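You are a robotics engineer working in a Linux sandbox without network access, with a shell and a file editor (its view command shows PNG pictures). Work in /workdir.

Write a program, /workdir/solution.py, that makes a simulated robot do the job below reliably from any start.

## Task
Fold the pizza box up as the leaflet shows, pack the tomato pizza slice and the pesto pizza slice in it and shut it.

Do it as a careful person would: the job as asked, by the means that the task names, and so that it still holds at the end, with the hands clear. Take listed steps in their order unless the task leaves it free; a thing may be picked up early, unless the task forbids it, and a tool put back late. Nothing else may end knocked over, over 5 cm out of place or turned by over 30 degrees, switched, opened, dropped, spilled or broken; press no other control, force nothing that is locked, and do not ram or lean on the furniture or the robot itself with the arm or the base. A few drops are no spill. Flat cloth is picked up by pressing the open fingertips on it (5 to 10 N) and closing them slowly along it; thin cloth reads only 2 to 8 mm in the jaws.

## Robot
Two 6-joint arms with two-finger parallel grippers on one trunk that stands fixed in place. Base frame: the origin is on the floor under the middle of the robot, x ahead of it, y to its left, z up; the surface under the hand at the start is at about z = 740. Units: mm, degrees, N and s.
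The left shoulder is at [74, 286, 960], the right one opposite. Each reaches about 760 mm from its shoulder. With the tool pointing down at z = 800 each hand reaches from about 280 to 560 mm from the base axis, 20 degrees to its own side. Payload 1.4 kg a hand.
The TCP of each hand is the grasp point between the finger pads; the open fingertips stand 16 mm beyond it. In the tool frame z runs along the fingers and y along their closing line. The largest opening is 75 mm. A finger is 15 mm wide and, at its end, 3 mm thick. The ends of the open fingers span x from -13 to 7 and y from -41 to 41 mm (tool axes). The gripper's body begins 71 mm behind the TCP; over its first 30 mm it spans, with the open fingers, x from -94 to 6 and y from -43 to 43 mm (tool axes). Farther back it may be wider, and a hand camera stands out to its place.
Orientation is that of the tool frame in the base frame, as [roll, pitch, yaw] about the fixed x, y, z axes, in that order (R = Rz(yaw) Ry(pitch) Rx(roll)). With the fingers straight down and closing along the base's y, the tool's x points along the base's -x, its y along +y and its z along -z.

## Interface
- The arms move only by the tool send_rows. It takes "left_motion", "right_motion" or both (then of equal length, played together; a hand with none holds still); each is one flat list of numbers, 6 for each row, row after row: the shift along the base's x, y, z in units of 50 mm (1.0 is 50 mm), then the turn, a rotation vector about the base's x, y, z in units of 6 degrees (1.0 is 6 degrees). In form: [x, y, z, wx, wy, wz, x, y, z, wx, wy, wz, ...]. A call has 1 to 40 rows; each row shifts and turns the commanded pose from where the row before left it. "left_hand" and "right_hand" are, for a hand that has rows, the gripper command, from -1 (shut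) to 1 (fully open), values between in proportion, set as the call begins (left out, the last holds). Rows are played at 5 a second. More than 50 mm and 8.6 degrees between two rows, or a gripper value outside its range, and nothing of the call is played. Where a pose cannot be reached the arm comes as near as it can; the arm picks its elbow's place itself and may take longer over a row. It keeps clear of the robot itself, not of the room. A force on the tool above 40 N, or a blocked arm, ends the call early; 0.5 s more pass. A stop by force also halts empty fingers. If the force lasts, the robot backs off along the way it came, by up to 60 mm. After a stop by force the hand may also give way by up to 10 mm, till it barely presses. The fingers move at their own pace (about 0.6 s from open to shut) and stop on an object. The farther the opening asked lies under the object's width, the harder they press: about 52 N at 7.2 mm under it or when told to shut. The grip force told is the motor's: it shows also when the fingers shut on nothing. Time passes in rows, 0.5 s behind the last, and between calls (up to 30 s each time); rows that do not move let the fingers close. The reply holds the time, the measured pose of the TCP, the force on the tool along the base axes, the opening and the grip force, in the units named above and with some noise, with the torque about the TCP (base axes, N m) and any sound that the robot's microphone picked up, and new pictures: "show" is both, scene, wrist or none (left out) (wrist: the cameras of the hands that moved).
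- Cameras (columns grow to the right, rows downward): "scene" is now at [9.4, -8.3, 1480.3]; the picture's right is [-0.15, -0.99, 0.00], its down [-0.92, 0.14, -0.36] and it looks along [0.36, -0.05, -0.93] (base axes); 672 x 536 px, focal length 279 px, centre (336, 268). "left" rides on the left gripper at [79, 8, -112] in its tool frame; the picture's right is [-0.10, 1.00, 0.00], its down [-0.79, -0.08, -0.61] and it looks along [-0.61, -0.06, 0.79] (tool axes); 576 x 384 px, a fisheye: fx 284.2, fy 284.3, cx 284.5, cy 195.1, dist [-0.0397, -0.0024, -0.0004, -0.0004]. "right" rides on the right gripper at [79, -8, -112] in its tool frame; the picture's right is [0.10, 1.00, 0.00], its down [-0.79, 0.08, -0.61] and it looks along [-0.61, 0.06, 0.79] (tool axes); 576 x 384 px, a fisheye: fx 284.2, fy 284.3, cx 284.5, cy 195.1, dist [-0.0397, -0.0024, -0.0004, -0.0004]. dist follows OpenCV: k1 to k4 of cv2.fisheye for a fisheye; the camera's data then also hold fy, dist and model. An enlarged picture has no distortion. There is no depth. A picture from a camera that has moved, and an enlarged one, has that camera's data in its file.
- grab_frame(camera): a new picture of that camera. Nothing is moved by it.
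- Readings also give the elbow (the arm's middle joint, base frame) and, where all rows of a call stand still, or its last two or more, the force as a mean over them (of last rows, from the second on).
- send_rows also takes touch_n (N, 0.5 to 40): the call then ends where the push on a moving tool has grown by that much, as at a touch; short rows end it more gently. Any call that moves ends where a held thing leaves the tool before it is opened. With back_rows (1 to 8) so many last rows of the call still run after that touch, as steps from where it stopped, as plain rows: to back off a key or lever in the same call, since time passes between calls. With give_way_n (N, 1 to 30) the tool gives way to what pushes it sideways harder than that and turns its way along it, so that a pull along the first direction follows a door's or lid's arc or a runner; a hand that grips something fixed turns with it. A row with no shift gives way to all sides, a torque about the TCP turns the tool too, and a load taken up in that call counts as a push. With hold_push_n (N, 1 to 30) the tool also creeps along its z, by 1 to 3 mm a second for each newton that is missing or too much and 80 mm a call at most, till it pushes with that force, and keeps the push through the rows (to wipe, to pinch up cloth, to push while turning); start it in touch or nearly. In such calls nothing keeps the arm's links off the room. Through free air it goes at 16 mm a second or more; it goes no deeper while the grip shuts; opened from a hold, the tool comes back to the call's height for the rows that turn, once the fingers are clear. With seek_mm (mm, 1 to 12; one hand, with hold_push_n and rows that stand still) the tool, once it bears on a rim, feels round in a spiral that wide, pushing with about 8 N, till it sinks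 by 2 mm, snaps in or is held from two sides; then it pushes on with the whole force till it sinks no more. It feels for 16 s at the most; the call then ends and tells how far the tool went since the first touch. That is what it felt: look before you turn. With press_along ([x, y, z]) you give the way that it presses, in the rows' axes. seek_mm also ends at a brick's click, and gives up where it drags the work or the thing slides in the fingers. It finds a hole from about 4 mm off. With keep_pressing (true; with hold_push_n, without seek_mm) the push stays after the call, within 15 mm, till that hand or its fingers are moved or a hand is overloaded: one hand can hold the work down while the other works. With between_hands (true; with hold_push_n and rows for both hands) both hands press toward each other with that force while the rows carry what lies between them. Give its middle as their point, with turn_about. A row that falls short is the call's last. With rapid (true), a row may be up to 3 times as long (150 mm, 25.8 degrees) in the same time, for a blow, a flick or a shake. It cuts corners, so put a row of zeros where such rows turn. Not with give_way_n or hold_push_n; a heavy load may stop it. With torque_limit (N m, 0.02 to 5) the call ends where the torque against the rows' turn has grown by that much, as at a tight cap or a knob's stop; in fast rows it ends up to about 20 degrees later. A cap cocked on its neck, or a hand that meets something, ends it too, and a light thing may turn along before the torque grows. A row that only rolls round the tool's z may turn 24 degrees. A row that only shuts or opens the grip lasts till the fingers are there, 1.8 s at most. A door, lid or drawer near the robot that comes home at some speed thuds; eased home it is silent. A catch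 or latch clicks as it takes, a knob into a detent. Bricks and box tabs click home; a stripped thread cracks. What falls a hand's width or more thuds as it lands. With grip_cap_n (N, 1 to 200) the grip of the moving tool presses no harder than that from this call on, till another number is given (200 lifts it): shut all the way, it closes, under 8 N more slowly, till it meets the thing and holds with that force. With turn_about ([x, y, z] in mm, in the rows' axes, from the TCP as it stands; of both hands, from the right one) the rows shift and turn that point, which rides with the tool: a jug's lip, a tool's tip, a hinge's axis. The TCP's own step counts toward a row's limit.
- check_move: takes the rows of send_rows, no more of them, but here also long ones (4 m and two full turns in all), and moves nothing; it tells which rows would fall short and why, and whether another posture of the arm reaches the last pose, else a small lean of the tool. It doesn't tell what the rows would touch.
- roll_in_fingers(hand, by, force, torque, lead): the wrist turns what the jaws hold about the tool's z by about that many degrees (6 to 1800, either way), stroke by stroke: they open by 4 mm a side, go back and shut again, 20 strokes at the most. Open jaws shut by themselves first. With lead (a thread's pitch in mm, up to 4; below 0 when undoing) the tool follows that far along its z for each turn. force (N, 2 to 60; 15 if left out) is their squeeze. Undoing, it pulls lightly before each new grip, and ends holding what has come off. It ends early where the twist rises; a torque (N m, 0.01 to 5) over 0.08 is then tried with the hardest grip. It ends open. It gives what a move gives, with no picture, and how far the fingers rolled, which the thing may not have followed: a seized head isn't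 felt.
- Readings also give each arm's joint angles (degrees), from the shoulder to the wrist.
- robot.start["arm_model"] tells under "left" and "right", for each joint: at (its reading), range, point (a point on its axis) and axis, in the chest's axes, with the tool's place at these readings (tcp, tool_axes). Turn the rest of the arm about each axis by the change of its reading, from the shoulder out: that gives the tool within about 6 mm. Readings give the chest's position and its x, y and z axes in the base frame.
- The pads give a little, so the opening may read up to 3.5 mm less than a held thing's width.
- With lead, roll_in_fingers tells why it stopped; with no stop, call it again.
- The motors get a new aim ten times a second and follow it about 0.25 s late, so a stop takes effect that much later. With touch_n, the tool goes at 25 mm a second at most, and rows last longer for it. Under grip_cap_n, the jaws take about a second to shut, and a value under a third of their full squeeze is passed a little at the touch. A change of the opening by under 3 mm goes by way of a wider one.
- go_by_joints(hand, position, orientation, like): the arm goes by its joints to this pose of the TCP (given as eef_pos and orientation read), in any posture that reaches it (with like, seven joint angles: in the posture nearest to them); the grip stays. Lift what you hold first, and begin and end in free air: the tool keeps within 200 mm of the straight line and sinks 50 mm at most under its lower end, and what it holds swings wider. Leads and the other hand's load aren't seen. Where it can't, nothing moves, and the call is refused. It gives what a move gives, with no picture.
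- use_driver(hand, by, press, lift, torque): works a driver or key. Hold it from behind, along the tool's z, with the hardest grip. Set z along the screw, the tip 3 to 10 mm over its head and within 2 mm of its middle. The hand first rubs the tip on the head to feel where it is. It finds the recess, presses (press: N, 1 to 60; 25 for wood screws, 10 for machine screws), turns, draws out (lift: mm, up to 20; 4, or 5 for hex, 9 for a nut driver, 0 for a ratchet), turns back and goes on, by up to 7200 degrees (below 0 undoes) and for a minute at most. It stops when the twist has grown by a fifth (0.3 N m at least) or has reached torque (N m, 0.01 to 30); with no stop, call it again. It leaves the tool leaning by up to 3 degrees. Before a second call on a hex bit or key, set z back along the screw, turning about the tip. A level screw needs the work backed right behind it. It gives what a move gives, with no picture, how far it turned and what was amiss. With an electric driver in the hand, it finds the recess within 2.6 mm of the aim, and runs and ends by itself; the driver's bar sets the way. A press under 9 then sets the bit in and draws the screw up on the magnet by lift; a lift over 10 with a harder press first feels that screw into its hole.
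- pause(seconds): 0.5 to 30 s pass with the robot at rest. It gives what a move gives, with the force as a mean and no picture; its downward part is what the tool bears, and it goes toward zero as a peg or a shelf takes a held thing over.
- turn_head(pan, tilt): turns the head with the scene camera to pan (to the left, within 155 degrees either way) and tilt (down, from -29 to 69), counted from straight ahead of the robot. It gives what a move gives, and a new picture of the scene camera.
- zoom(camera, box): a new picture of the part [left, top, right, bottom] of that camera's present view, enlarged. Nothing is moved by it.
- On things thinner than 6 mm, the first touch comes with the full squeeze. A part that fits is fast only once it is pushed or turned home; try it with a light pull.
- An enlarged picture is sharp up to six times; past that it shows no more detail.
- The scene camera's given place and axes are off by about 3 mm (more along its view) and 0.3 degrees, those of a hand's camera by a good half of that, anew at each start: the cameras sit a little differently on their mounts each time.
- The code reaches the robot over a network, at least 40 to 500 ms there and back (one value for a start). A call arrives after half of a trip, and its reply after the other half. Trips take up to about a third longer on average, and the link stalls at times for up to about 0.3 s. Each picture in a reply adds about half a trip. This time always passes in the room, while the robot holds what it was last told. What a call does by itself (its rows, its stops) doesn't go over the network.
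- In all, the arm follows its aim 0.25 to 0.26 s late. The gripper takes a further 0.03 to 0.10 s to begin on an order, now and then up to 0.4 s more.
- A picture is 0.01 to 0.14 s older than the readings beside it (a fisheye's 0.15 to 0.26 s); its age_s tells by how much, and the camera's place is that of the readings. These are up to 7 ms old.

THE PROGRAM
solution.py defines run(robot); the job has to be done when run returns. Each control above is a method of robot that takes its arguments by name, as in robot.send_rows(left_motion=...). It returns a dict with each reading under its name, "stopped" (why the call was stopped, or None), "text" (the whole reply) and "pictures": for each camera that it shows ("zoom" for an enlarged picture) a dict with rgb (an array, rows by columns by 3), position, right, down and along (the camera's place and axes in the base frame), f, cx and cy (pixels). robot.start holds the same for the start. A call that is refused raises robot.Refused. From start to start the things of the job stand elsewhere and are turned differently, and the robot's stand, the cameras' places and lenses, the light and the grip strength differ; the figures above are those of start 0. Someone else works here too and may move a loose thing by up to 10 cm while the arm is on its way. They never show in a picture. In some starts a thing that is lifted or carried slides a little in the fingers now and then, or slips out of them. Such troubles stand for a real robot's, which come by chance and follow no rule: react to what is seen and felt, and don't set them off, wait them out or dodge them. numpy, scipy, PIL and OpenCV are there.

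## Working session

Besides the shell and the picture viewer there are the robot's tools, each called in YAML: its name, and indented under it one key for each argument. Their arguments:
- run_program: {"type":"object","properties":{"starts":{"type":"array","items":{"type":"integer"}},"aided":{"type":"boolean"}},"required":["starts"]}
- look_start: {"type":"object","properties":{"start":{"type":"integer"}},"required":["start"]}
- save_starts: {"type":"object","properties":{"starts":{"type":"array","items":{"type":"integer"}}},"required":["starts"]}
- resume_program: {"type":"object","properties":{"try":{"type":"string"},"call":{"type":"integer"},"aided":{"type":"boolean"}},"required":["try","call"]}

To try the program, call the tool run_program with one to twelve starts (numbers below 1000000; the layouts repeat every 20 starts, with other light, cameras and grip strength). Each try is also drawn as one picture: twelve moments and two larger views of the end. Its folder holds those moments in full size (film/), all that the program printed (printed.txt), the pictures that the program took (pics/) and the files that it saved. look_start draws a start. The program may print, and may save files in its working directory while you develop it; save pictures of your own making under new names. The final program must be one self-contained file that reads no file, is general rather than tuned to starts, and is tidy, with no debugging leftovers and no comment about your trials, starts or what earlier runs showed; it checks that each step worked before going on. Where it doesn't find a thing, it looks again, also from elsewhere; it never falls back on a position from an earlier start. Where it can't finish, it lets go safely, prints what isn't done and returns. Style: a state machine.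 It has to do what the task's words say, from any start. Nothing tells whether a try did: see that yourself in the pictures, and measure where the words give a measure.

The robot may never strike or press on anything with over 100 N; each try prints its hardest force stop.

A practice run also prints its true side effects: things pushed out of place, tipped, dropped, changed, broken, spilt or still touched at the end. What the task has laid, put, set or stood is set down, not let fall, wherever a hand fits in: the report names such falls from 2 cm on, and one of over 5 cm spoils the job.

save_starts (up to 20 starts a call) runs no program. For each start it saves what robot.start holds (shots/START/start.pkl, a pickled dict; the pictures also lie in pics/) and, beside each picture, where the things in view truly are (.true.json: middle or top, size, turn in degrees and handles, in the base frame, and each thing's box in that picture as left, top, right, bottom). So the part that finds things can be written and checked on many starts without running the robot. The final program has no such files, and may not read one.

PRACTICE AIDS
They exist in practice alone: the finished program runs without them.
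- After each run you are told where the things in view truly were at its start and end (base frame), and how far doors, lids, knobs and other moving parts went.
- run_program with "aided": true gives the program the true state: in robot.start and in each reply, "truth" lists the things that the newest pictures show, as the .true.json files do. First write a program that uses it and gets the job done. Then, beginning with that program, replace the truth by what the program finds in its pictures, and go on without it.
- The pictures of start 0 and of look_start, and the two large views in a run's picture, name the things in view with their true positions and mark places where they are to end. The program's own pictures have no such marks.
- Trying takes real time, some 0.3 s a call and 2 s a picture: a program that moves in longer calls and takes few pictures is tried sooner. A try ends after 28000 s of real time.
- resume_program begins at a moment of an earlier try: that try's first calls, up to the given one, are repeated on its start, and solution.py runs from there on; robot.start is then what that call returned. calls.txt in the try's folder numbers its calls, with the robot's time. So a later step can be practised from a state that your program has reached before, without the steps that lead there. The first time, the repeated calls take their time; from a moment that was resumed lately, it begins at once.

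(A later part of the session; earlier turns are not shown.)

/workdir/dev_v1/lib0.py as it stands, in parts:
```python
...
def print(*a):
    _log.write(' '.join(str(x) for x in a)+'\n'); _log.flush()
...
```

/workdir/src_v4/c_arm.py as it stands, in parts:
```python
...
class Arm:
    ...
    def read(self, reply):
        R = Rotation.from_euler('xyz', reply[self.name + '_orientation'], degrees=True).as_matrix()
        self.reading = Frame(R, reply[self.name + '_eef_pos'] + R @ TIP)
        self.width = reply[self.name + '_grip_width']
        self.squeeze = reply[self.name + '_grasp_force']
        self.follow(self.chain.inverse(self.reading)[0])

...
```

```bash
cd /workdir; sh L 071_start1 | grep -v NOTE | head -40; echo; sh L 071_start2 | grep -v NOTE | head -48
```

```text
3 == survey t=7 T(470,170,0,14,0) d(1,-1,-0) 
6 == calibrate t=27 T(470,170,0,14,0) d(-4,1,0) 
17 side- (left, -1, 0) 0->10 true 13 [457 170 14] d(-10,1,1) 
28 side- (left, -1, 0) 10->28 true 26 [457 173 14] d(-11,4,0) 
43 side- (left, -1, 0) 28->85 true 84 bent 160 [461 174 15] d(-11,3,1) 
50 shift [461 174 15] goal [390. 140.] 0 -> [387 141 0]
64 side- (left, -1, 0) 85->91 true 89 bent 160 [391 140 -1] d(-11,2,0) be- 0/-18 fe- 1/-18
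75 side+ (left, 1, 10) 0->6 true 10 [387 137 0] d(-13,1,1) be- -2/-18 fe- 0/-18
86 side+ (left, 1, 0) 6->19 true 20 [381 138 0] d(-13,2,1) be- -1/-18 fe- 0/-18
98 side+ (left, 1, 0) 19->43 true 27 [360 140 -2] d(-9,-0,2) be- -1/-18 fe- 0/-18 side+ 43/27
113 side+ (left, 1, 0) 43->82 true 35 bent 160 [337 145 -4] d(13,-3,2) be- -1/-18 fe- 0/-18 side+ 83/35
114 TROUBLE in side_walls [shift_box:1197, approach:1089, look:1083] the left camera does not show the box as expected
117 == recover t=333 T(324,148,1,-6,0) d(13,-3,2) be- -1/-18 fe- 0/-18 side+ 83/35
119 == survey t=341 T(324,148,1,-6,0) d(-4,1,1) be- -1/-18
123 == calibrate t=361 T(324,148,1,-6,0) d(-6,4,1) be- -1/-18 fe- 0/-18 side+ 43/35
129 TROUBLE in side_walls [shift_box:1199, lift_off:1021, command_for:362] a pose of the right hand is out of reach
131 TROUBLE in recover [let_go:1811, lift_off:1021, command_for:362] a pose of the right hand is out of reach
134 == recover t=387 T(355,145,1,-7,0) d(-39,4,1) be- -1/-18 fe- 0/-18
136 == survey t=396 T(355,145,1,-7,0) d(-9,1,0) be- -5/-18
139 == calibrate t=414 T(355,145,1,-7,0) d(-9,2,0) be- -6/-18 fe- 0/-18
150 side+ (left, 1, 0) 40->64 true 63 [302 161 -11] d(-12,5,1) be- -7/-18 fe- 0/-18
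150 TROUBLE in side_walls [arrange:1173, shift:1981, shift_box:1194] the box is out of reach
153 == recover t=451 T(314,156,0,-12,0) d(-12,5,1) be- -7/-18 fe- 0/-18
156 == survey t=459 T(314,156,0,-12,0) d(-9,3,0) be- -7/-18
160 == calibrate t=480 T(314,156,0,-12,0) d(-9,3,0) be- -7/-18 fe- 0/-18
160 TROUBLE in side_walls [arrange:1173, shift:1981, shift_box:1194] the box is out of reach
160 == recover t=480 T(314,156,0,-12,0) d(-9,3,0) be- -7/-18 fe- 0/-18
162 == survey t=486 T(314,156,0,-12,0) d(-9,3,0) be- -7/-18
165 == calibrate t=505 T(314,156,0,-12,0) d(-10,3,0) be- -7/-18 fe- 0/-18
165 TROUBLE in side_walls [arrange:1173, shift:1981, shift_box:1194] the box is out of reach
165 == recover t=505 T(314,156,0,-12,0) d(-10,3,0) be- -7/-18 fe- 0/-18
167 == survey t=511 T(314,156,0,-12,0) d(-9,3,0) be- -7/-18
170 == calibrate t=531 T(314,156,0,-12,0) d(-9,3,0) be- -7/-18 fe- 0/-18
170 TROUBLE in side_walls [arrange:1173, shift:1981, shift_box:1194] the box is out of reach

3 == survey t=9 T(384,166,0,21,0) d(-2,3,-0) 
6 == calibrate t=28 T(384,166,0,21,0) d(6,3,-0) 
17 side- (left, -1, 0) 0->11 true 13 [387 165 20] d(9,2,0) 
32 side- (left, -1, 0) 11->43 true 27 bent 160 [413 182 23] d(1,4,1) side- 43/27
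47 side- (left, -1, 0) 43->89 true 85 bent 160 [426 184 23] d(6,2,0) side- 90/85
54 shift [426 184 23] goal [345. 160.] 0 -> [343 159 0]
65 side+ (left, 1, 0) 0->11 true 12 [341 159 -1] d(6,6,0) 
76 side+ (left, 1, 0) 11->28 true 29 [338 157 -1] d(7,3,1) 
91 side+ (left, 1, 0) 28->82 true 80 bent 160 [323 158 -2] d(8,4,1) 
102 side+ (left, 1, 0) 82->83 true 81 [291 164 -4] d(7,5,1) 
111 shift [291 164 -4] goal [345. 160.] 0 -> [340 159 1]
126 side+ (left, 1, 0) 83->91 true 90 bent 160 [330 160 0] d(6,5,2) be+ -3/-20 fe+ 0/-20
126 == side_walls t=360 T(324,155,1,-2,0) side+=90 side-=84 d(6,5,2) be+ -3/-20 fe+ 0/-20
134 shift [330 160 0] goal [360. 160.] 0 -> [360 161 0]
168 shift [360 164 0] goal [360. 160.] -10 -> [358 162 -10]
178 == ears t=542 T(355,158,1,-11,0) be+=89 be-=89 fe+=89 fe-=90 d(2,3,1) 
185 shift [357 161 -10] goal [345. 160.] 0 -> [342 158 0]
193 shift [342 158 0] goal [345. 160.] 0 -> [345 157 1]
201 shift [345 157 1] goal [345. 160.] 0 -> [343 161 0]
212 top (left, -1, 0) 0->2 true 4 -2 [352 164 1] d(13,10,-0) 
223 top (left, -1, 0) 2->7 true 7 -1 [356 172 0] d(14,10,-0) inner 4/-1
234 top (left, -1, 0) 7->9 true 10 -1 [354 172 0] d(12,10,0) 
245 top (left, -1, 0) 9->11 true 12 -1 [355 173 0] d(14,10,-0) 
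256 top (left, -1, 0) 11->13 true 14 -1 [355 176 0] d(14,10,1) 
267 top (left, -1, 0) 13->15 true 15 -1 [356 178 0] d(14,10,1) 
274 shift [356 178 0] goal [345. 160.] 10 -> [344 160 11]
305 TROUBLE in front_wall [front_wall:1855, roll_front:1438, check_front:1445] the front wall has not stayed rolled in
311 == recover t=819 T(333,152,0,10,0) d(9,5,0) inner 70/64 top 22/55
316 == survey t=831 T(333,152,0,10,0) d(8,0,1) 
319 == calibrate t=851 T(333,152,0,10,0) d(9,5,-0) front 60/52 inner 79/64 top 40/55
326 shift [342 157 10] goal [375. 100.] 10 -> [371 101 11]
356 TROUBLE in front_wall [front_wall:1855, roll_front:1438, check_front:1445] the front wall has not stayed rolled in
362 == recover t=936 T(365,95,1,10,0) d(7,5,0) fe+ 88/97 fe- 87/94 inner 81/98 side+ 91/80 side- 87/78 top 31/82
367 == survey t=949 T(365,95,1,10,0) d(8,1,0) 
370 == calibrate t=968 T(365,95,1,10,0) d(6,2,-0) fe+ 88/97 fe- 87/94 side+ 91/80 side- 87/78 top 76/82
399 TROUBLE in front_wall [roll_front:1438, check_front:1443, look:1083] the right camera does not show the box as expected
405 == recover t=1036 T(365,94,0,10,0) d(7,0,0) front 52/34 fe+ 88/93 fe- 87/92 inner 70/98 side+ 91/77 side- 87/77 top 22/81
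408 == survey t=1048 T(365,94,0,10,0) d(8,1,0) 
411 == calibrate t=1066 T(365,94,0,10,0) d(7,2,-0) front 59/34 fe+ 88/93 fe- 87/92 inner 72/98 side+ 91/77 side- 87/77 top 38/81
440 TROUBLE in front_wall [front_wall:1855, roll_front:1438, check_front:1445] the front wall has not stayed rolled in
446 == recover t=1137 T(365,94,0,10,0) d(8,8,1) front 48/34 fe+ 88/96 fe- 87/96 inner 16/97 side+ 91/76 side- 87/76 top 42/81
449 == survey t=1148 T(365,94,0,10,0) d(8,2,0) 
452 == calibrate t=1166 T(365,94,0,10,0) d(5,2,-0) front 40/34 fe+ 88/96 fe- 87/96 inner 16/97 side+ 91/76 side- 87/76
453 TROUBLE in front_wall [shift_box:1197, approach:1089, look:1083] the left camera does not show the box as expected
456 == recover t=1177 T(365,94,0,10,0) d(5,2,-0) front 40/34 fe+ 88/96 fe- 87/96 inner 16/97 side+ 91/76 side- 87/76 top 44/81
458 == survey t=1184 T(365,94,0,10,0) d(7,2,0) 
461 == calibrate t=1203 T(365,94,0,10,0) d(7,2,0) front 41/34 fe+ 88/96 fe- 87/96 inner 13/97 side+ 91/76 side- 87/76 top 47/81
462 TROUBLE in front_wall [roll_front:1418, approach:1089, look:1083] the left camera does not show the box as expected
```

```bash
cd /workdir; cat src/j_pack.py src/e_slices.py
```

```text
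# --------------------------------------------------------------------------- packing

SLICE_CORNERS = np.array([(x, y, 0) for x in (-62.5, 62.5) for y in (-26, 26)])
BOARD_HEIGHT, CARRY_HEIGHT, SLICE_GRIP = 12, 50, 12


class Hold(namedtuple('Hold', 'hand flip pitch heading')):
    """Jaws across the middle of a slice, and the way the slice is to lie in the box."""

    def at(self, height):
        """The hand's pose in the slice's frame."""
        return Pose(turn(Y, self.pitch) @ down(self.flip), vec(-3, 0, height + 6 * abs(sin(self.pitch))))


HOLDS = [Hold(hand, flip, pitch, heading) for pitch in (0, -12, 12, -24, 24, -36, 36) for hand in HANDS[::-1]
         for flip in (0, 180) for heading in (-90, 90) if pitch * heading < 1500]


class Packer(Closer):
    """Finds the slices and lays them side by side in the box."""

    def __init__(self, robot):
        super().__init__(robot)
        self.slices, self.held = {}, None

    def sight(self, kind, name, picture, guess, radius, **options):
        return find_slice(kind, picture, self.belief.camera(name, picture, self.belief.x)[0], guess, radius, **options)

    def find_slices(self):
        self.slices = {}
        middle = flat(430, -50, 0, self.belief.box.t[2] + BOARD_HEIGHT)
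        for name, picture in self.views(zoom=True):
            for kind in SLICES:
                self.slices[kind] = self.slices.get(kind) or self.sight(kind, name, picture, middle, 420)
            if all(self.slices.values()):
                return
        raise Trouble('a slice is not found')

    def in_box(self, kind):
        return np.abs(self.belief.box.inverse()(self.slices[kind].t)[:2]).max() < 70

    def packed(self, kind):
        """Whether a slice lies in its own half of the box, clear of the lid's wings and flap."""
        x, y, _ = (self.belief.box.inverse() * self.slices[kind])(SLICE_CORNERS).T
        x = x * np.sign(x.mean())
        return x.min() > 2 and x.max() < 72 and y.min() > -70 and y.max() < 77

    def follow_slice(self, kind, hand, reply, radius):
        """Takes a slice's place from a hand's picture. Returns how far off it was expected."""
        guess = self.slices[kind]
        level = self.belief.box.t[2] + (2 * HALF if self.in_box(kind) else BOARD_HEIGHT)
        guess = Frame(guess.R, vec(*guess.t[:2], level))
        found = self.sight(kind, hand, Picture(reply['pictures'][hand]), guess, radius)
        if found is None:
            raise Trouble('the %s slice is not where it was' % kind)
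        self.slices[kind] = found
        return apart(guess, found)

    def slot(self, kind, hold):
        """A slice's place in the box frame: the half that the other slice leaves free."""
        other, = set(SLICES) - {kind}
        side = -np.sign(self.belief.box.inverse()(self.slices[other].t)[0]) if self.in_box(other) else 1
        return flat(36 * side, 2, hold.heading, 2 * HALF)

    def carry_way(self, start, end):
        """Poses of a hand on a low way from over one place to over another."""
        height = self.belief.box.t[2] + CARRY_HEIGHT
        return [Pose(R, vec(*t[:2], max(height, t[2]))) for R, t in (between(start, end, i / 4) for i in range(5))]

    def choose_hold(self, kind):
        """The hand and posture that reach both the slice and its slot."""
        def picking(hold):
            box = self.belief.box
            poses = [placed(self.slices[kind], hold.at(height)) for height in (2, 70)]
            way = self.carry_way(poses[0], placed(box * self.slot(kind, hold), hold.at(2)))
            rolls = [self.arms[hold.hand].chain.inverse(pose)[0][5] for pose in way]
            ease = min(self.ease(hold.hand, pose, ~FINGERS) for pose in poses + way[1:3])
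            return min(ease, GOOD) if np.abs(np.diff(rolls)).max() < 90 else -99

        eases = {hold: picking(hold) for hold in HOLDS}
        bar = max(0, max(eases.values()) - 2)
        role = {hold: [placed(self.slot(kind, hold), hold.at(height)) for height in (2, 70)]
                for hold in HOLDS if eases[hold] >= bar}
        if not role:
            raise Trouble('the %s slice is out of reach' % kind)
        box, inside = self.belief.box, [name for name in SLICES if self.in_box(name)]
        hold = self.arrange(role, leeway=math.inf)
        for name in inside:
            self.slices[name] = self.belief.box * box.inverse() * self.slices[name]
        return hold

    def hover_over(self, kind):
        """Brings a hand over a slice, following it if it has been moved."""
        for _ in range(4):
            hold = self.choose_hold(kind)
            reply = self.travel(hold.hand, placed(self.slices[kind], hold.at(70)), self.floor(),
                                width=66 if self.in_box(kind) else OPEN, cap=200, still=2, show='wrist')
            if self.in_box(kind):
                self.look(hold.hand, reply)
            if self.follow_slice(kind, hold.hand, reply, 130) < 45:
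                return hold
        raise Trouble('the %s slice keeps moving' % kind)

    def check_grip(self, kind, hand):
        if not 42 < self.arms[hand].width < 60:
            self.held = None
            raise Trouble('the %s slice is not in the fingers' % kind)

    def pick(self, kind, hold):
        hand, level = hold.hand, self.belief.box.t[2]
        self.follow_slice(kind, hand, self.do(hand, self.slices[kind], hold.at(30), step=12, still=2, show='wrist'), 25)
        site = self.slices[kind]
        self.reach(site, 2, **{hand: [hold.at(24)]})
        self.do(hand, site, hold.at(level - site.t[2]), step=4)
        site = Frame(site.R, site.t + Z * np.clip(self.here(hand, site).t[2] - hold.at(0).t[2], -BOARD_HEIGHT, 25))
        self.arms[hand].trim = np.zeros(6)
        self.do(hand, site, hold.at(2.5), step=6)
        self.do(hand, site, hold.at(2.5), width=0, cap=SLICE_GRIP, still=7)
        self.held = hand, self.here(hand)
        self.check_grip(kind, hand)
        self.slices[kind] = site

    def lay_in(self, kind, hold):
        hand, grip = hold.hand, Frame(*hold.at(2)[:2])

        def over_slot(height):
            return raised(placed(self.belief.box * self.slot(kind, hold), Pose(*grip)), height)

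        way = self.carry_way(self.here(hand), over_slot(0))
        self.do(hand, HOME, way[0], step=8)
        self.check_grip(kind, hand)
        for _ in range(3):
            reply = self.do(hand, HOME, *way[1:], step=16, angle=5, still=2, show='wrist')
            self.check_grip(kind, hand)
            box, tool = self.belief.box, self.belief.tool(hand)
            found = self.sight(kind, hand, Picture(reply['pictures'][hand]), tool * grip.inverse(), 30, yaws=[0])
            if found:
                grip = Frame(grip.R, vec(found.inverse()(tool.t)[0], *grip.t[1:]))
            self.look(hand, reply)
            if apart(box, self.belief.box) < 20:
                break
            way = self.carry_way(self.here(hand), over_slot(0))
        self.reach(HOME, 2, **{hand: [over_slot(CARRY_HEIGHT - 5)]})
        self.check_grip(kind, hand)
        self.do(hand, HOME, over_slot(12), step=8)
        self.held = hand, over_slot(0)
        self.slices[kind] = self.belief.box * self.slot(kind, hold)
        self.set_down()

    def set_down(self):
        """Lowers the slice in the fingers to where it was last meant to lie, and lets go."""
        (hand, pose), self.held = self.held, None
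        if np.linalg.norm((self.here(hand).t - pose.t)[:2]) > 15:
            self.do(hand, HOME, *self.carry_way(self.here(hand), pose), step=16, angle=5)
        self.do(hand, HOME, raised(pose, -6), step=4)
        self.do(hand, HOME, self.here(hand), width=62, cap=200, still=2)
        self.lift_off(hand, 70)

    def pack(self, kind):
        """Looks at a slice and packs it, until it is seen to lie packed."""
        for _ in range(4):
            hold = self.hover_over(kind)
            if self.packed(kind):
                return
            self.pick(kind, hold)
            self.lay_in(kind, hold)
        raise Trouble('the %s slice does not lie well in the box' % kind)
# --------------------------------------------------------------------------- finding the slices

SLICES = ('tomato', 'pesto')
TOPPING_HEIGHT = 14
LEAST_SCORE = {'tomato': 0.15, 'pesto': 0.25}


def topping_maps(colours, table):
    """How much each colour looks like tomato sauce, like greens and like crust."""
    red, green = np.moveaxis(chroma(colours) - table, -1, 0)
    lit = colours.max(-1) > 40
    sauce = np.minimum(red - green - 0.28, red - 0.47) / 0.12
    greens = np.minimum(green - red - 0.03, green - 0.15) / 0.1
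    crust = np.minimum(red - 0.35, green - 0.28) / 0.06
    return [(np.clip(layer, 0, 1) * lit).astype(np.float32) for layer in (sauce, greens, crust)]


def slice_templates(cell, yaw):
    """The topping with a bare band round it, and the crust roll at the -x end."""
    steps = np.arange(-round(80 / cell), round(80 / cell) + 1) * cell
    x, y = np.moveaxis(np.stack(np.meshgrid(steps, steps), -1) @ turn(Z, yaw)[:2, :2], -1, 0)

    def patch(first, last, half):
        return np.clip(np.minimum(np.minimum(x - first, last - x), half - np.abs(y)) / cell + 0.5, 0, 1)

    templates = 2 * patch(-40, 59, 22.5) - patch(-48, 67, 31), patch(-61, -43, 24)
    return [(template * cell ** 2 / 4500).astype(np.float32) for template in templates]


def find_slice(kind, picture, camera, guess, radius, yaws=range(0, 360, 6)):
    """The frame of a slice whose underside lies in the plane of a guessed frame, or None."""
    table = table_chroma(picture)

    def best_match(frame, radius, cell, yaws):
        steps = np.arange(-round((80 + radius) / cell), round((80 + radius) / cell) + 1) * cell
        points = np.stack([*np.meshgrid(steps, steps), np.full((len(steps),) * 2, TOPPING_HEIGHT)], -1)
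        seen = camera.inverse()(frame(points))
        sauce, greens, crust = topping_maps(picture.sample(picture.project(seen)) * (seen[..., 2:] > 20), table)
        near_sauce = cv2.dilate(cv2.blur(sauce, (3, 3)), square(round(20 / cell)))
        topping = sauce + greens * near_sauce if kind == 'tomato' else greens * (1 - near_sauce)
        best = (-np.inf,)
        for yaw in yaws:
            inside, roll = slice_templates(cell, yaw)
            score = cv2.matchTemplate(topping, inside, cv2.TM_CCORR)
            _, peak, _, where = cv2.minMaxLoc(score * (1 + cv2.matchTemplate(crust, roll, cv2.TM_CCORR)))
            best = max(best, (peak, yaw, where))
        return frame * flat(*(np.array(best[2]) - (len(score) - 1) / 2) * cell, best[1]), best[0]

    found, score = best_match(best_match(guess, radius, 3, yaws)[0], 6, 1, range(-5, 6))
    return found if score > LEAST_SCORE[kind] else None
```

```bash
cd /workdir; sh V 071_start2 280 305 front,top,inner,side | cut -c1-170; sh V 071_start6 0 999 front,top,inner | grep -A26 "roll_front" | grep -A22 "w2[0-9]\.[0-9] g" | head -40 | cut -c1-150
```

```text
280 roll_front l[-3 38 -1] w0.0 g43 F[0 1 -16] r[-2 -164 1] w0.3 g39 F[1 3 -3] T(334,149,0,10,0) side+=90 side-=85 top=15
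281 roll_front l[-3 38 -1] w0.0 g43 F[0 1 -16] r[-4 -159 2] w0.3 g40 F[1 5 -4] T(334,149,0,10,0) side+=90 side-=85 top=15
282 roll_front l[-3 38 -1] w0.0 g43 F[0 1 -16] r[-4 -159 2] w0.3 g39 F[-1 6 -2] T(334,149,0,10,0) side+=90 side-=85 top=15
283 roll_front l[-3 38 -1] w0.0 g43 F[0 1 -17] r[-5 -148 22] w0.3 g40 F[0 6 -1] T(333,149,0,10,0) inner=10 side+=90 side-=85 top=36
284 roll_front l[-3 38 -1] w0.0 g43 F[0 1 -16] r[-4 -126 44] w0.3 g39 F[0 5 0] T(333,149,0,10,0) front=22 inner=11 side+=90 side-=85 top=45
285 roll_front l[-3 38 -1] w0.0 g42 F[0 1 -16] r[-3 -125 46] w35.8 g0 F[0 3 1] T(334,149,0,10,0) front=53 inner=8 side+=90 side-=85 top=40
286 roll_front l[-3 38 -1] w0.0 g43 F[0 1 -16] r[-1 -109 56] w35.8 g0 F[0 1 1] T(334,149,0,10,0) front=71 inner=5 side+=90 side-=85 top=34
287 roll_front l[-3 38 -1] w0.0 g43 F[0 1 -16] r[0 -98 58] w36.0 g0 F[0 1 0] T(334,149,0,10,0) front=80 inner=5 side+=90 side-=85 top=33
288 roll_front l[-3 38 -1] w0.0 g43 F[0 1 -17] r[-1 -89 56] w36.0 g0 F[1 2 -2] T(334,149,0,10,0) front=90 inner=5 side+=90 side-=85 top=33
289 roll_front l[-3 38 -1] w0.0 g44 F[0 1 -17] r[-2 -83 53] w36.0 g0 F[1 2 -4] T(334,150,0,10,0) front=91 inner=9 side+=90 side-=85 top=47
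290 roll_front l[-3 38 -1] w0.0 g43 F[0 1 -17] r[-3 -79 46] w36.0 g0 F[0 1 -4] T(334,150,0,10,0) front=91 inner=10 side+=90 side-=86 top=68
291 roll_front l[-3 38 -1] w0.0 g43 F[0 1 -17] r[-3 -78 41] w36.0 g0 F[1 1 -5] T(334,150,0,10,0) front=91 inner=10 side+=90 side-=88 top=84
292 roll_front l[-3 38 -1] w0.0 g43 F[0 1 -17] r[-4 -78 32] w36.0 g0 F[1 1 -7] T(334,150,0,10,0) front=91 inner=13 side+=90 side-=90 top=94
293 roll_front l[-3 38 -1] w0.0 g43 F[0 1 -17] r[-2 -77 23] w36.0 g0 F[1 0 -8] T(334,150,0,10,0) front=91 inner=24 side+=90 side-=91 top=98
294 roll_front l[-6 33 3] w0.0 g43 F[0 1 -19] r[-2 -76 24] w29.8 g5 F[1 0 -8] T(333,150,0,10,0) front=91 inner=31 side+=90 side-=91 top=98
295 roll_front l[-3 39 -2] w0.0 g43 F[0 1 -16] r[0 -75 19] w28.5 g3 F[0 0 -6] T(333,151,0,10,0) front=91 inner=37 side+=90 side-=91 top=98
296 roll_front l[-3 39 -2] w0.0 g43 F[0 1 -16] r[0 -77 3] w28.2 g3 F[0 0 -8] T(333,151,0,10,0) front=90 inner=49 side+=90 side-=91 top=98
297 roll_front l[-3 39 -2] w0.0 g43 F[0 1 -16] r[1 -76 5] w28.3 g3 F[0 0 1] T(333,151,0,10,0) front=90 inner=49 side+=90 side-=91 top=98
298 roll_front l[-3 39 -2] w0.0 g42 F[0 1 -16] r[-2 -80 6] w8.8 g22 F[0 0 0] T(333,151,0,10,0) front=90 inner=110 side+=90 side-=88 top=70
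299 roll_front l[-3 39 -2] w0.0 g42 F[0 1 -16] r[-2 -80 6] w8.8 g22 F[0 0 0] T(333,151,0,10,0) front=90 inner=110 side+=90 side-=88 top=70
300 roll_front l[-3 39 -1] w0.0 g43 F[0 1 -16] r[-2 -83 3] w8.8 g22 F[0 0 -12] T(333,151,0,10,0) front=90 inner=109 side+=90 side-=88 top=71
301 roll_front l[-3 39 -1] w0.0 g43 F[0 1 -16] r[-1 -83 4] w17.7 g0 F[0 0 -1] T(333,151,0,10,0) front=90 inner=107 side+=90 side-=88 top=70
302 roll_front l[-3 39 -1] w0.0 g43 F[0 1 -16] r[-1 -93 7] w65.8 g0 F[0 2 -3] T(333,151,0,10,0) front=90 inner=107 side+=90 side-=88 top=70
303 roll_front l[-3 39 -1] w0.0 g43 F[0 1 -16] r[-1 -93 76] w65.8 g0 F[0 0 2] T(333,151,0,10,0) front=90 inner=107 side+=90 side-=88 top=70
304 roll_front l[0 42 66] w0.0 g43 F[0 0 3] r[-1 -93 76] w65.8 g0 F[0 0 1] T(333,152,0,10,0) front=52 inner=64 side+=90 side-=85 top=55
305 check_front l[0 42 66] w0.0 g43 F[0 0 3] r[-1 -93 76] w65.8 g0 F[0 0 1] T(333,152,0,10,0) front=52 inner=64 side+=90 side-=85 top=55
 LOOK right 148/158 d(9,5,0) inner 70/64 top 22/55
232 roll_front l[-3 42 -1] w0.2 g39 F[0 0 -17] r[0 -75 20] w28.0 g1 F[0 0 -6] T(344,130,0,0,0) front=91 inner=32 top=98
233 roll_front l[-3 42 -1] w0.2 g38 F[0 0 -18] r[2 -76 1] w28.0 g1 F[0 -1 -7] T(344,130,0,0,0) front=88 inner=53 top=96
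234 roll_front l[-3 42 -1] w0.2 g40 F[0 0 -18] r[2 -76 4] w27.8 g2 F[0 -1 0] T(344,131,0,0,0) front=87 inner=59 top=90
235 roll_front l[-3 42 -1] w0.2 g39 F[0 0 -18] r[-2 -80 4] w8.4 g40 F[0 -1 0] T(344,130,0,0,0) front=90 inner=107 top=73
236 roll_front l[-3 42 -1] w0.2 g39 F[0 0 -17] r[-2 -80 4] w8.4 g41 F[0 -1 0] T(344,130,0,0,0) front=90 inner=107 top=73
237 roll_front l[-3 42 -1] w0.2 g39 F[0 0 -18] r[-1 -82 1] w8.4 g40 F[0 0 -11] T(344,130,0,0,0) front=90 inner=107 top=74
238 roll_front l[-3 42 -1] w0.2 g39 F[0 0 -17] r[-2 -84 3] w17.9 g0 F[0 0 0] T(344,130,0,0,0) front=90 inner=103 top=75
239 roll_front l[-3 42 -1] w0.2 g39 F[0 0 -17] r[-2 -89 5] w66.3 g0 F[0 1 -1] T(344,130,0,0,0) front=89 inner=103 top=76
240 roll_front l[-3 42 -1] w0.2 g39 F[0 0 -18] r[-2 -88 77] w66.3 g0 F[0 0 0] T(344,130,0,0,0) front=89 inner=102 top=76
241 roll_front l[-4 44 72] w0.2 g40 F[0 1 1] r[-2 -88 77] w66.3 g0 F[0 0 0] T(343,131,0,0,0) front=89 inner=102 top=77
242 check_front l[-4 44 72] w0.2 g39 F[0 1 1] r[-2 -88 77] w66.3 g0 F[0 0 0] T(343,131,0,0,0) front=89 inner=102 top=77
 LOOK right 184/221 d(0,-1,-1)
243 travel r[0 -89 75] w66.3 g0 F[0 0 0] T(343,131,0,0,0) front=89 inner=102 top=77
 ARRANGE ('right', 90, 0) at [343.1 129.8 -0.6] 2.2s
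244 travel r[-3 -82 65] w66.3 g0 F[0 0 -2] T(343,131,0,0,0) front=89 inner=102 top=77
 LOOK right 84/84 d(1,-0,-1)
245 press_front r[-4 -81 52] w66.3 g0 F[0 0 -1] T(343,131,0,0,0) front=89 inner=102 top=77
246 press_front r[-3 -80 50] w66.3 g0 F[1 0 -1] T(343,131,0,0,0) front=89 inner=102 top=77
247 press_front r[1 -80 42] w66.3 g0 F[0 0 -1] T(343,131,0,0,0) front=89 inner=102 top=77
248 press_front r[-2 -80 36] w66.3 g0 F[1 0 -11] T(343,131,0,0,0) front=89 inner=98 top=81
249 press_front r[-2 -80 34] w66.3 g0 F[0 0 -18] T(344,131,0,0,0) front=89 inner=92 top=87
250 press_front r[0 -80 37] w66.3 g0 F[1 0 -2] T(344,131,0,0,0) front=89 inner=92 top=87
251 press_front r[-1 -79 68] w66.3 g0 F[0 0 1] T(344,131,0,0,0) front=89 inner=92 top=87
252 travel T(344,131,0,0,0)
 ARRANGE 'left', 1, 10) at [343.9 130.6 -0.8] 2.8s
```

```bash
cd /workdir; python3 - <<'E'
import re,numpy as np
for s in (1,2,6,7,8,14):
    v=[(int(a),int(b)) for a,b in re.findall(r'LOOK (?:left|right) (\d+)/(\d+)',open('runs/071_start%d/verb.txt'%s).read())]
    r=np.array([a/b for a,b in v]); print(s,len(v),[(t,int((r<t).sum())) for t in (.65,.7,.75,.8,.85,.9)],'few',sorted(a for a,b in v)[:6])
E
grep -B1 "LOOK" runs/071_start6/verb.txt | grep -v "^--" | paste - - | awk '{for(i=1;i<=NF;i++) if($i=="LOOK"){split($(i+2),a,"/"); if(a[1]/a[2]<0.86) print $1,$2,$(i+1),$(i+2)}}'; tail -1 runs/071_start6/calltimes.txt; awk '{t+=$6} END{print t}' runs/071_start6/calltimes.txt
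```

```text
1 42 [(0.65, 0), (0.7, 0), (0.75, 2), (0.8, 2), (0.85, 10), (0.9, 26)] few [50, 56, 59, 59, 59, 61]
2 93 [(0.65, 2), (0.7, 6), (0.75, 12), (0.8, 19), (0.85, 36), (0.9, 58)] few [90, 91, 93, 101, 101, 104]
6 106 [(0.65, 0), (0.7, 1), (0.75, 3), (0.8, 10), (0.85, 36), (0.9, 54)] few [67, 83, 84, 85, 87, 91]
7 244 [(0.65, 1), (0.7, 2), (0.75, 4), (0.8, 9), (0.85, 28), (0.9, 68)] few [67, 69, 74, 80, 86, 89]
8 150 [(0.65, 4), (0.7, 6), (0.75, 15), (0.8, 34), (0.85, 65), (0.9, 101)] few [60, 68, 68, 78, 79, 81]
14 105 [(0.65, 4), (0.7, 12), (0.75, 19), (0.8, 33), (0.85, 54), (0.9, 72)] few [51, 57, 63, 63, 64, 65]
7 travel:1051 left 118/140
8 stroke:1323 left 116/140
17 stroke:1332 left 128/153
18 travel:1051 left 130/156
19 stroke:1323 left 100/123
28 stroke:1332 left 128/153
29 travel:1051 left 127/155
50 stroke:1332 left 120/145
64 stroke:1332 left 111/138
77 stroke:1323 left 98/122
88 stroke:1323 left 105/123
101 stroke:1332 left 127/149
103 stroke:1323 left 87/110
115 stroke:1332 left 96/128
116 travel:1051 left 120/165
122 shift_box:1202 left 134/178
124 travel:1051 left 121/150
142 travel:1051 left 133/172
148 shift_box:1202 left 139/179
160 travel:1051 right 112/132
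182 stroke:1323 left 83/97
192 travel:1051 left 144/170
202 stroke:1332 left 150/180
203 travel:1051 left 150/179
204 stroke:1323 left 130/152
213 stroke:1332 left 148/181
217 travel:1051 right 160/230
242 check_front:1441 right 184/221
254 stroke:1323 left 98/122
265 stroke:1323 left 102/120
288 stroke:1332 left 67/94
290 stroke:1323 left 85/102
303 travel:1051 left 100/119
304 stroke:1323 left 91/108
367 travel:1051 left 164/196
368 stroke:1323 left 130/157
378 travel:1051 left 156/189
379 stroke:1323 left 119/147
391 travel:1051 left 155/187
392 stroke:1323 left 104/132
497 check_lid:1592 left 172/218
499 send_rows at 1045.4 took 2.0 sim 1377.2 pics 0
1002.3
```

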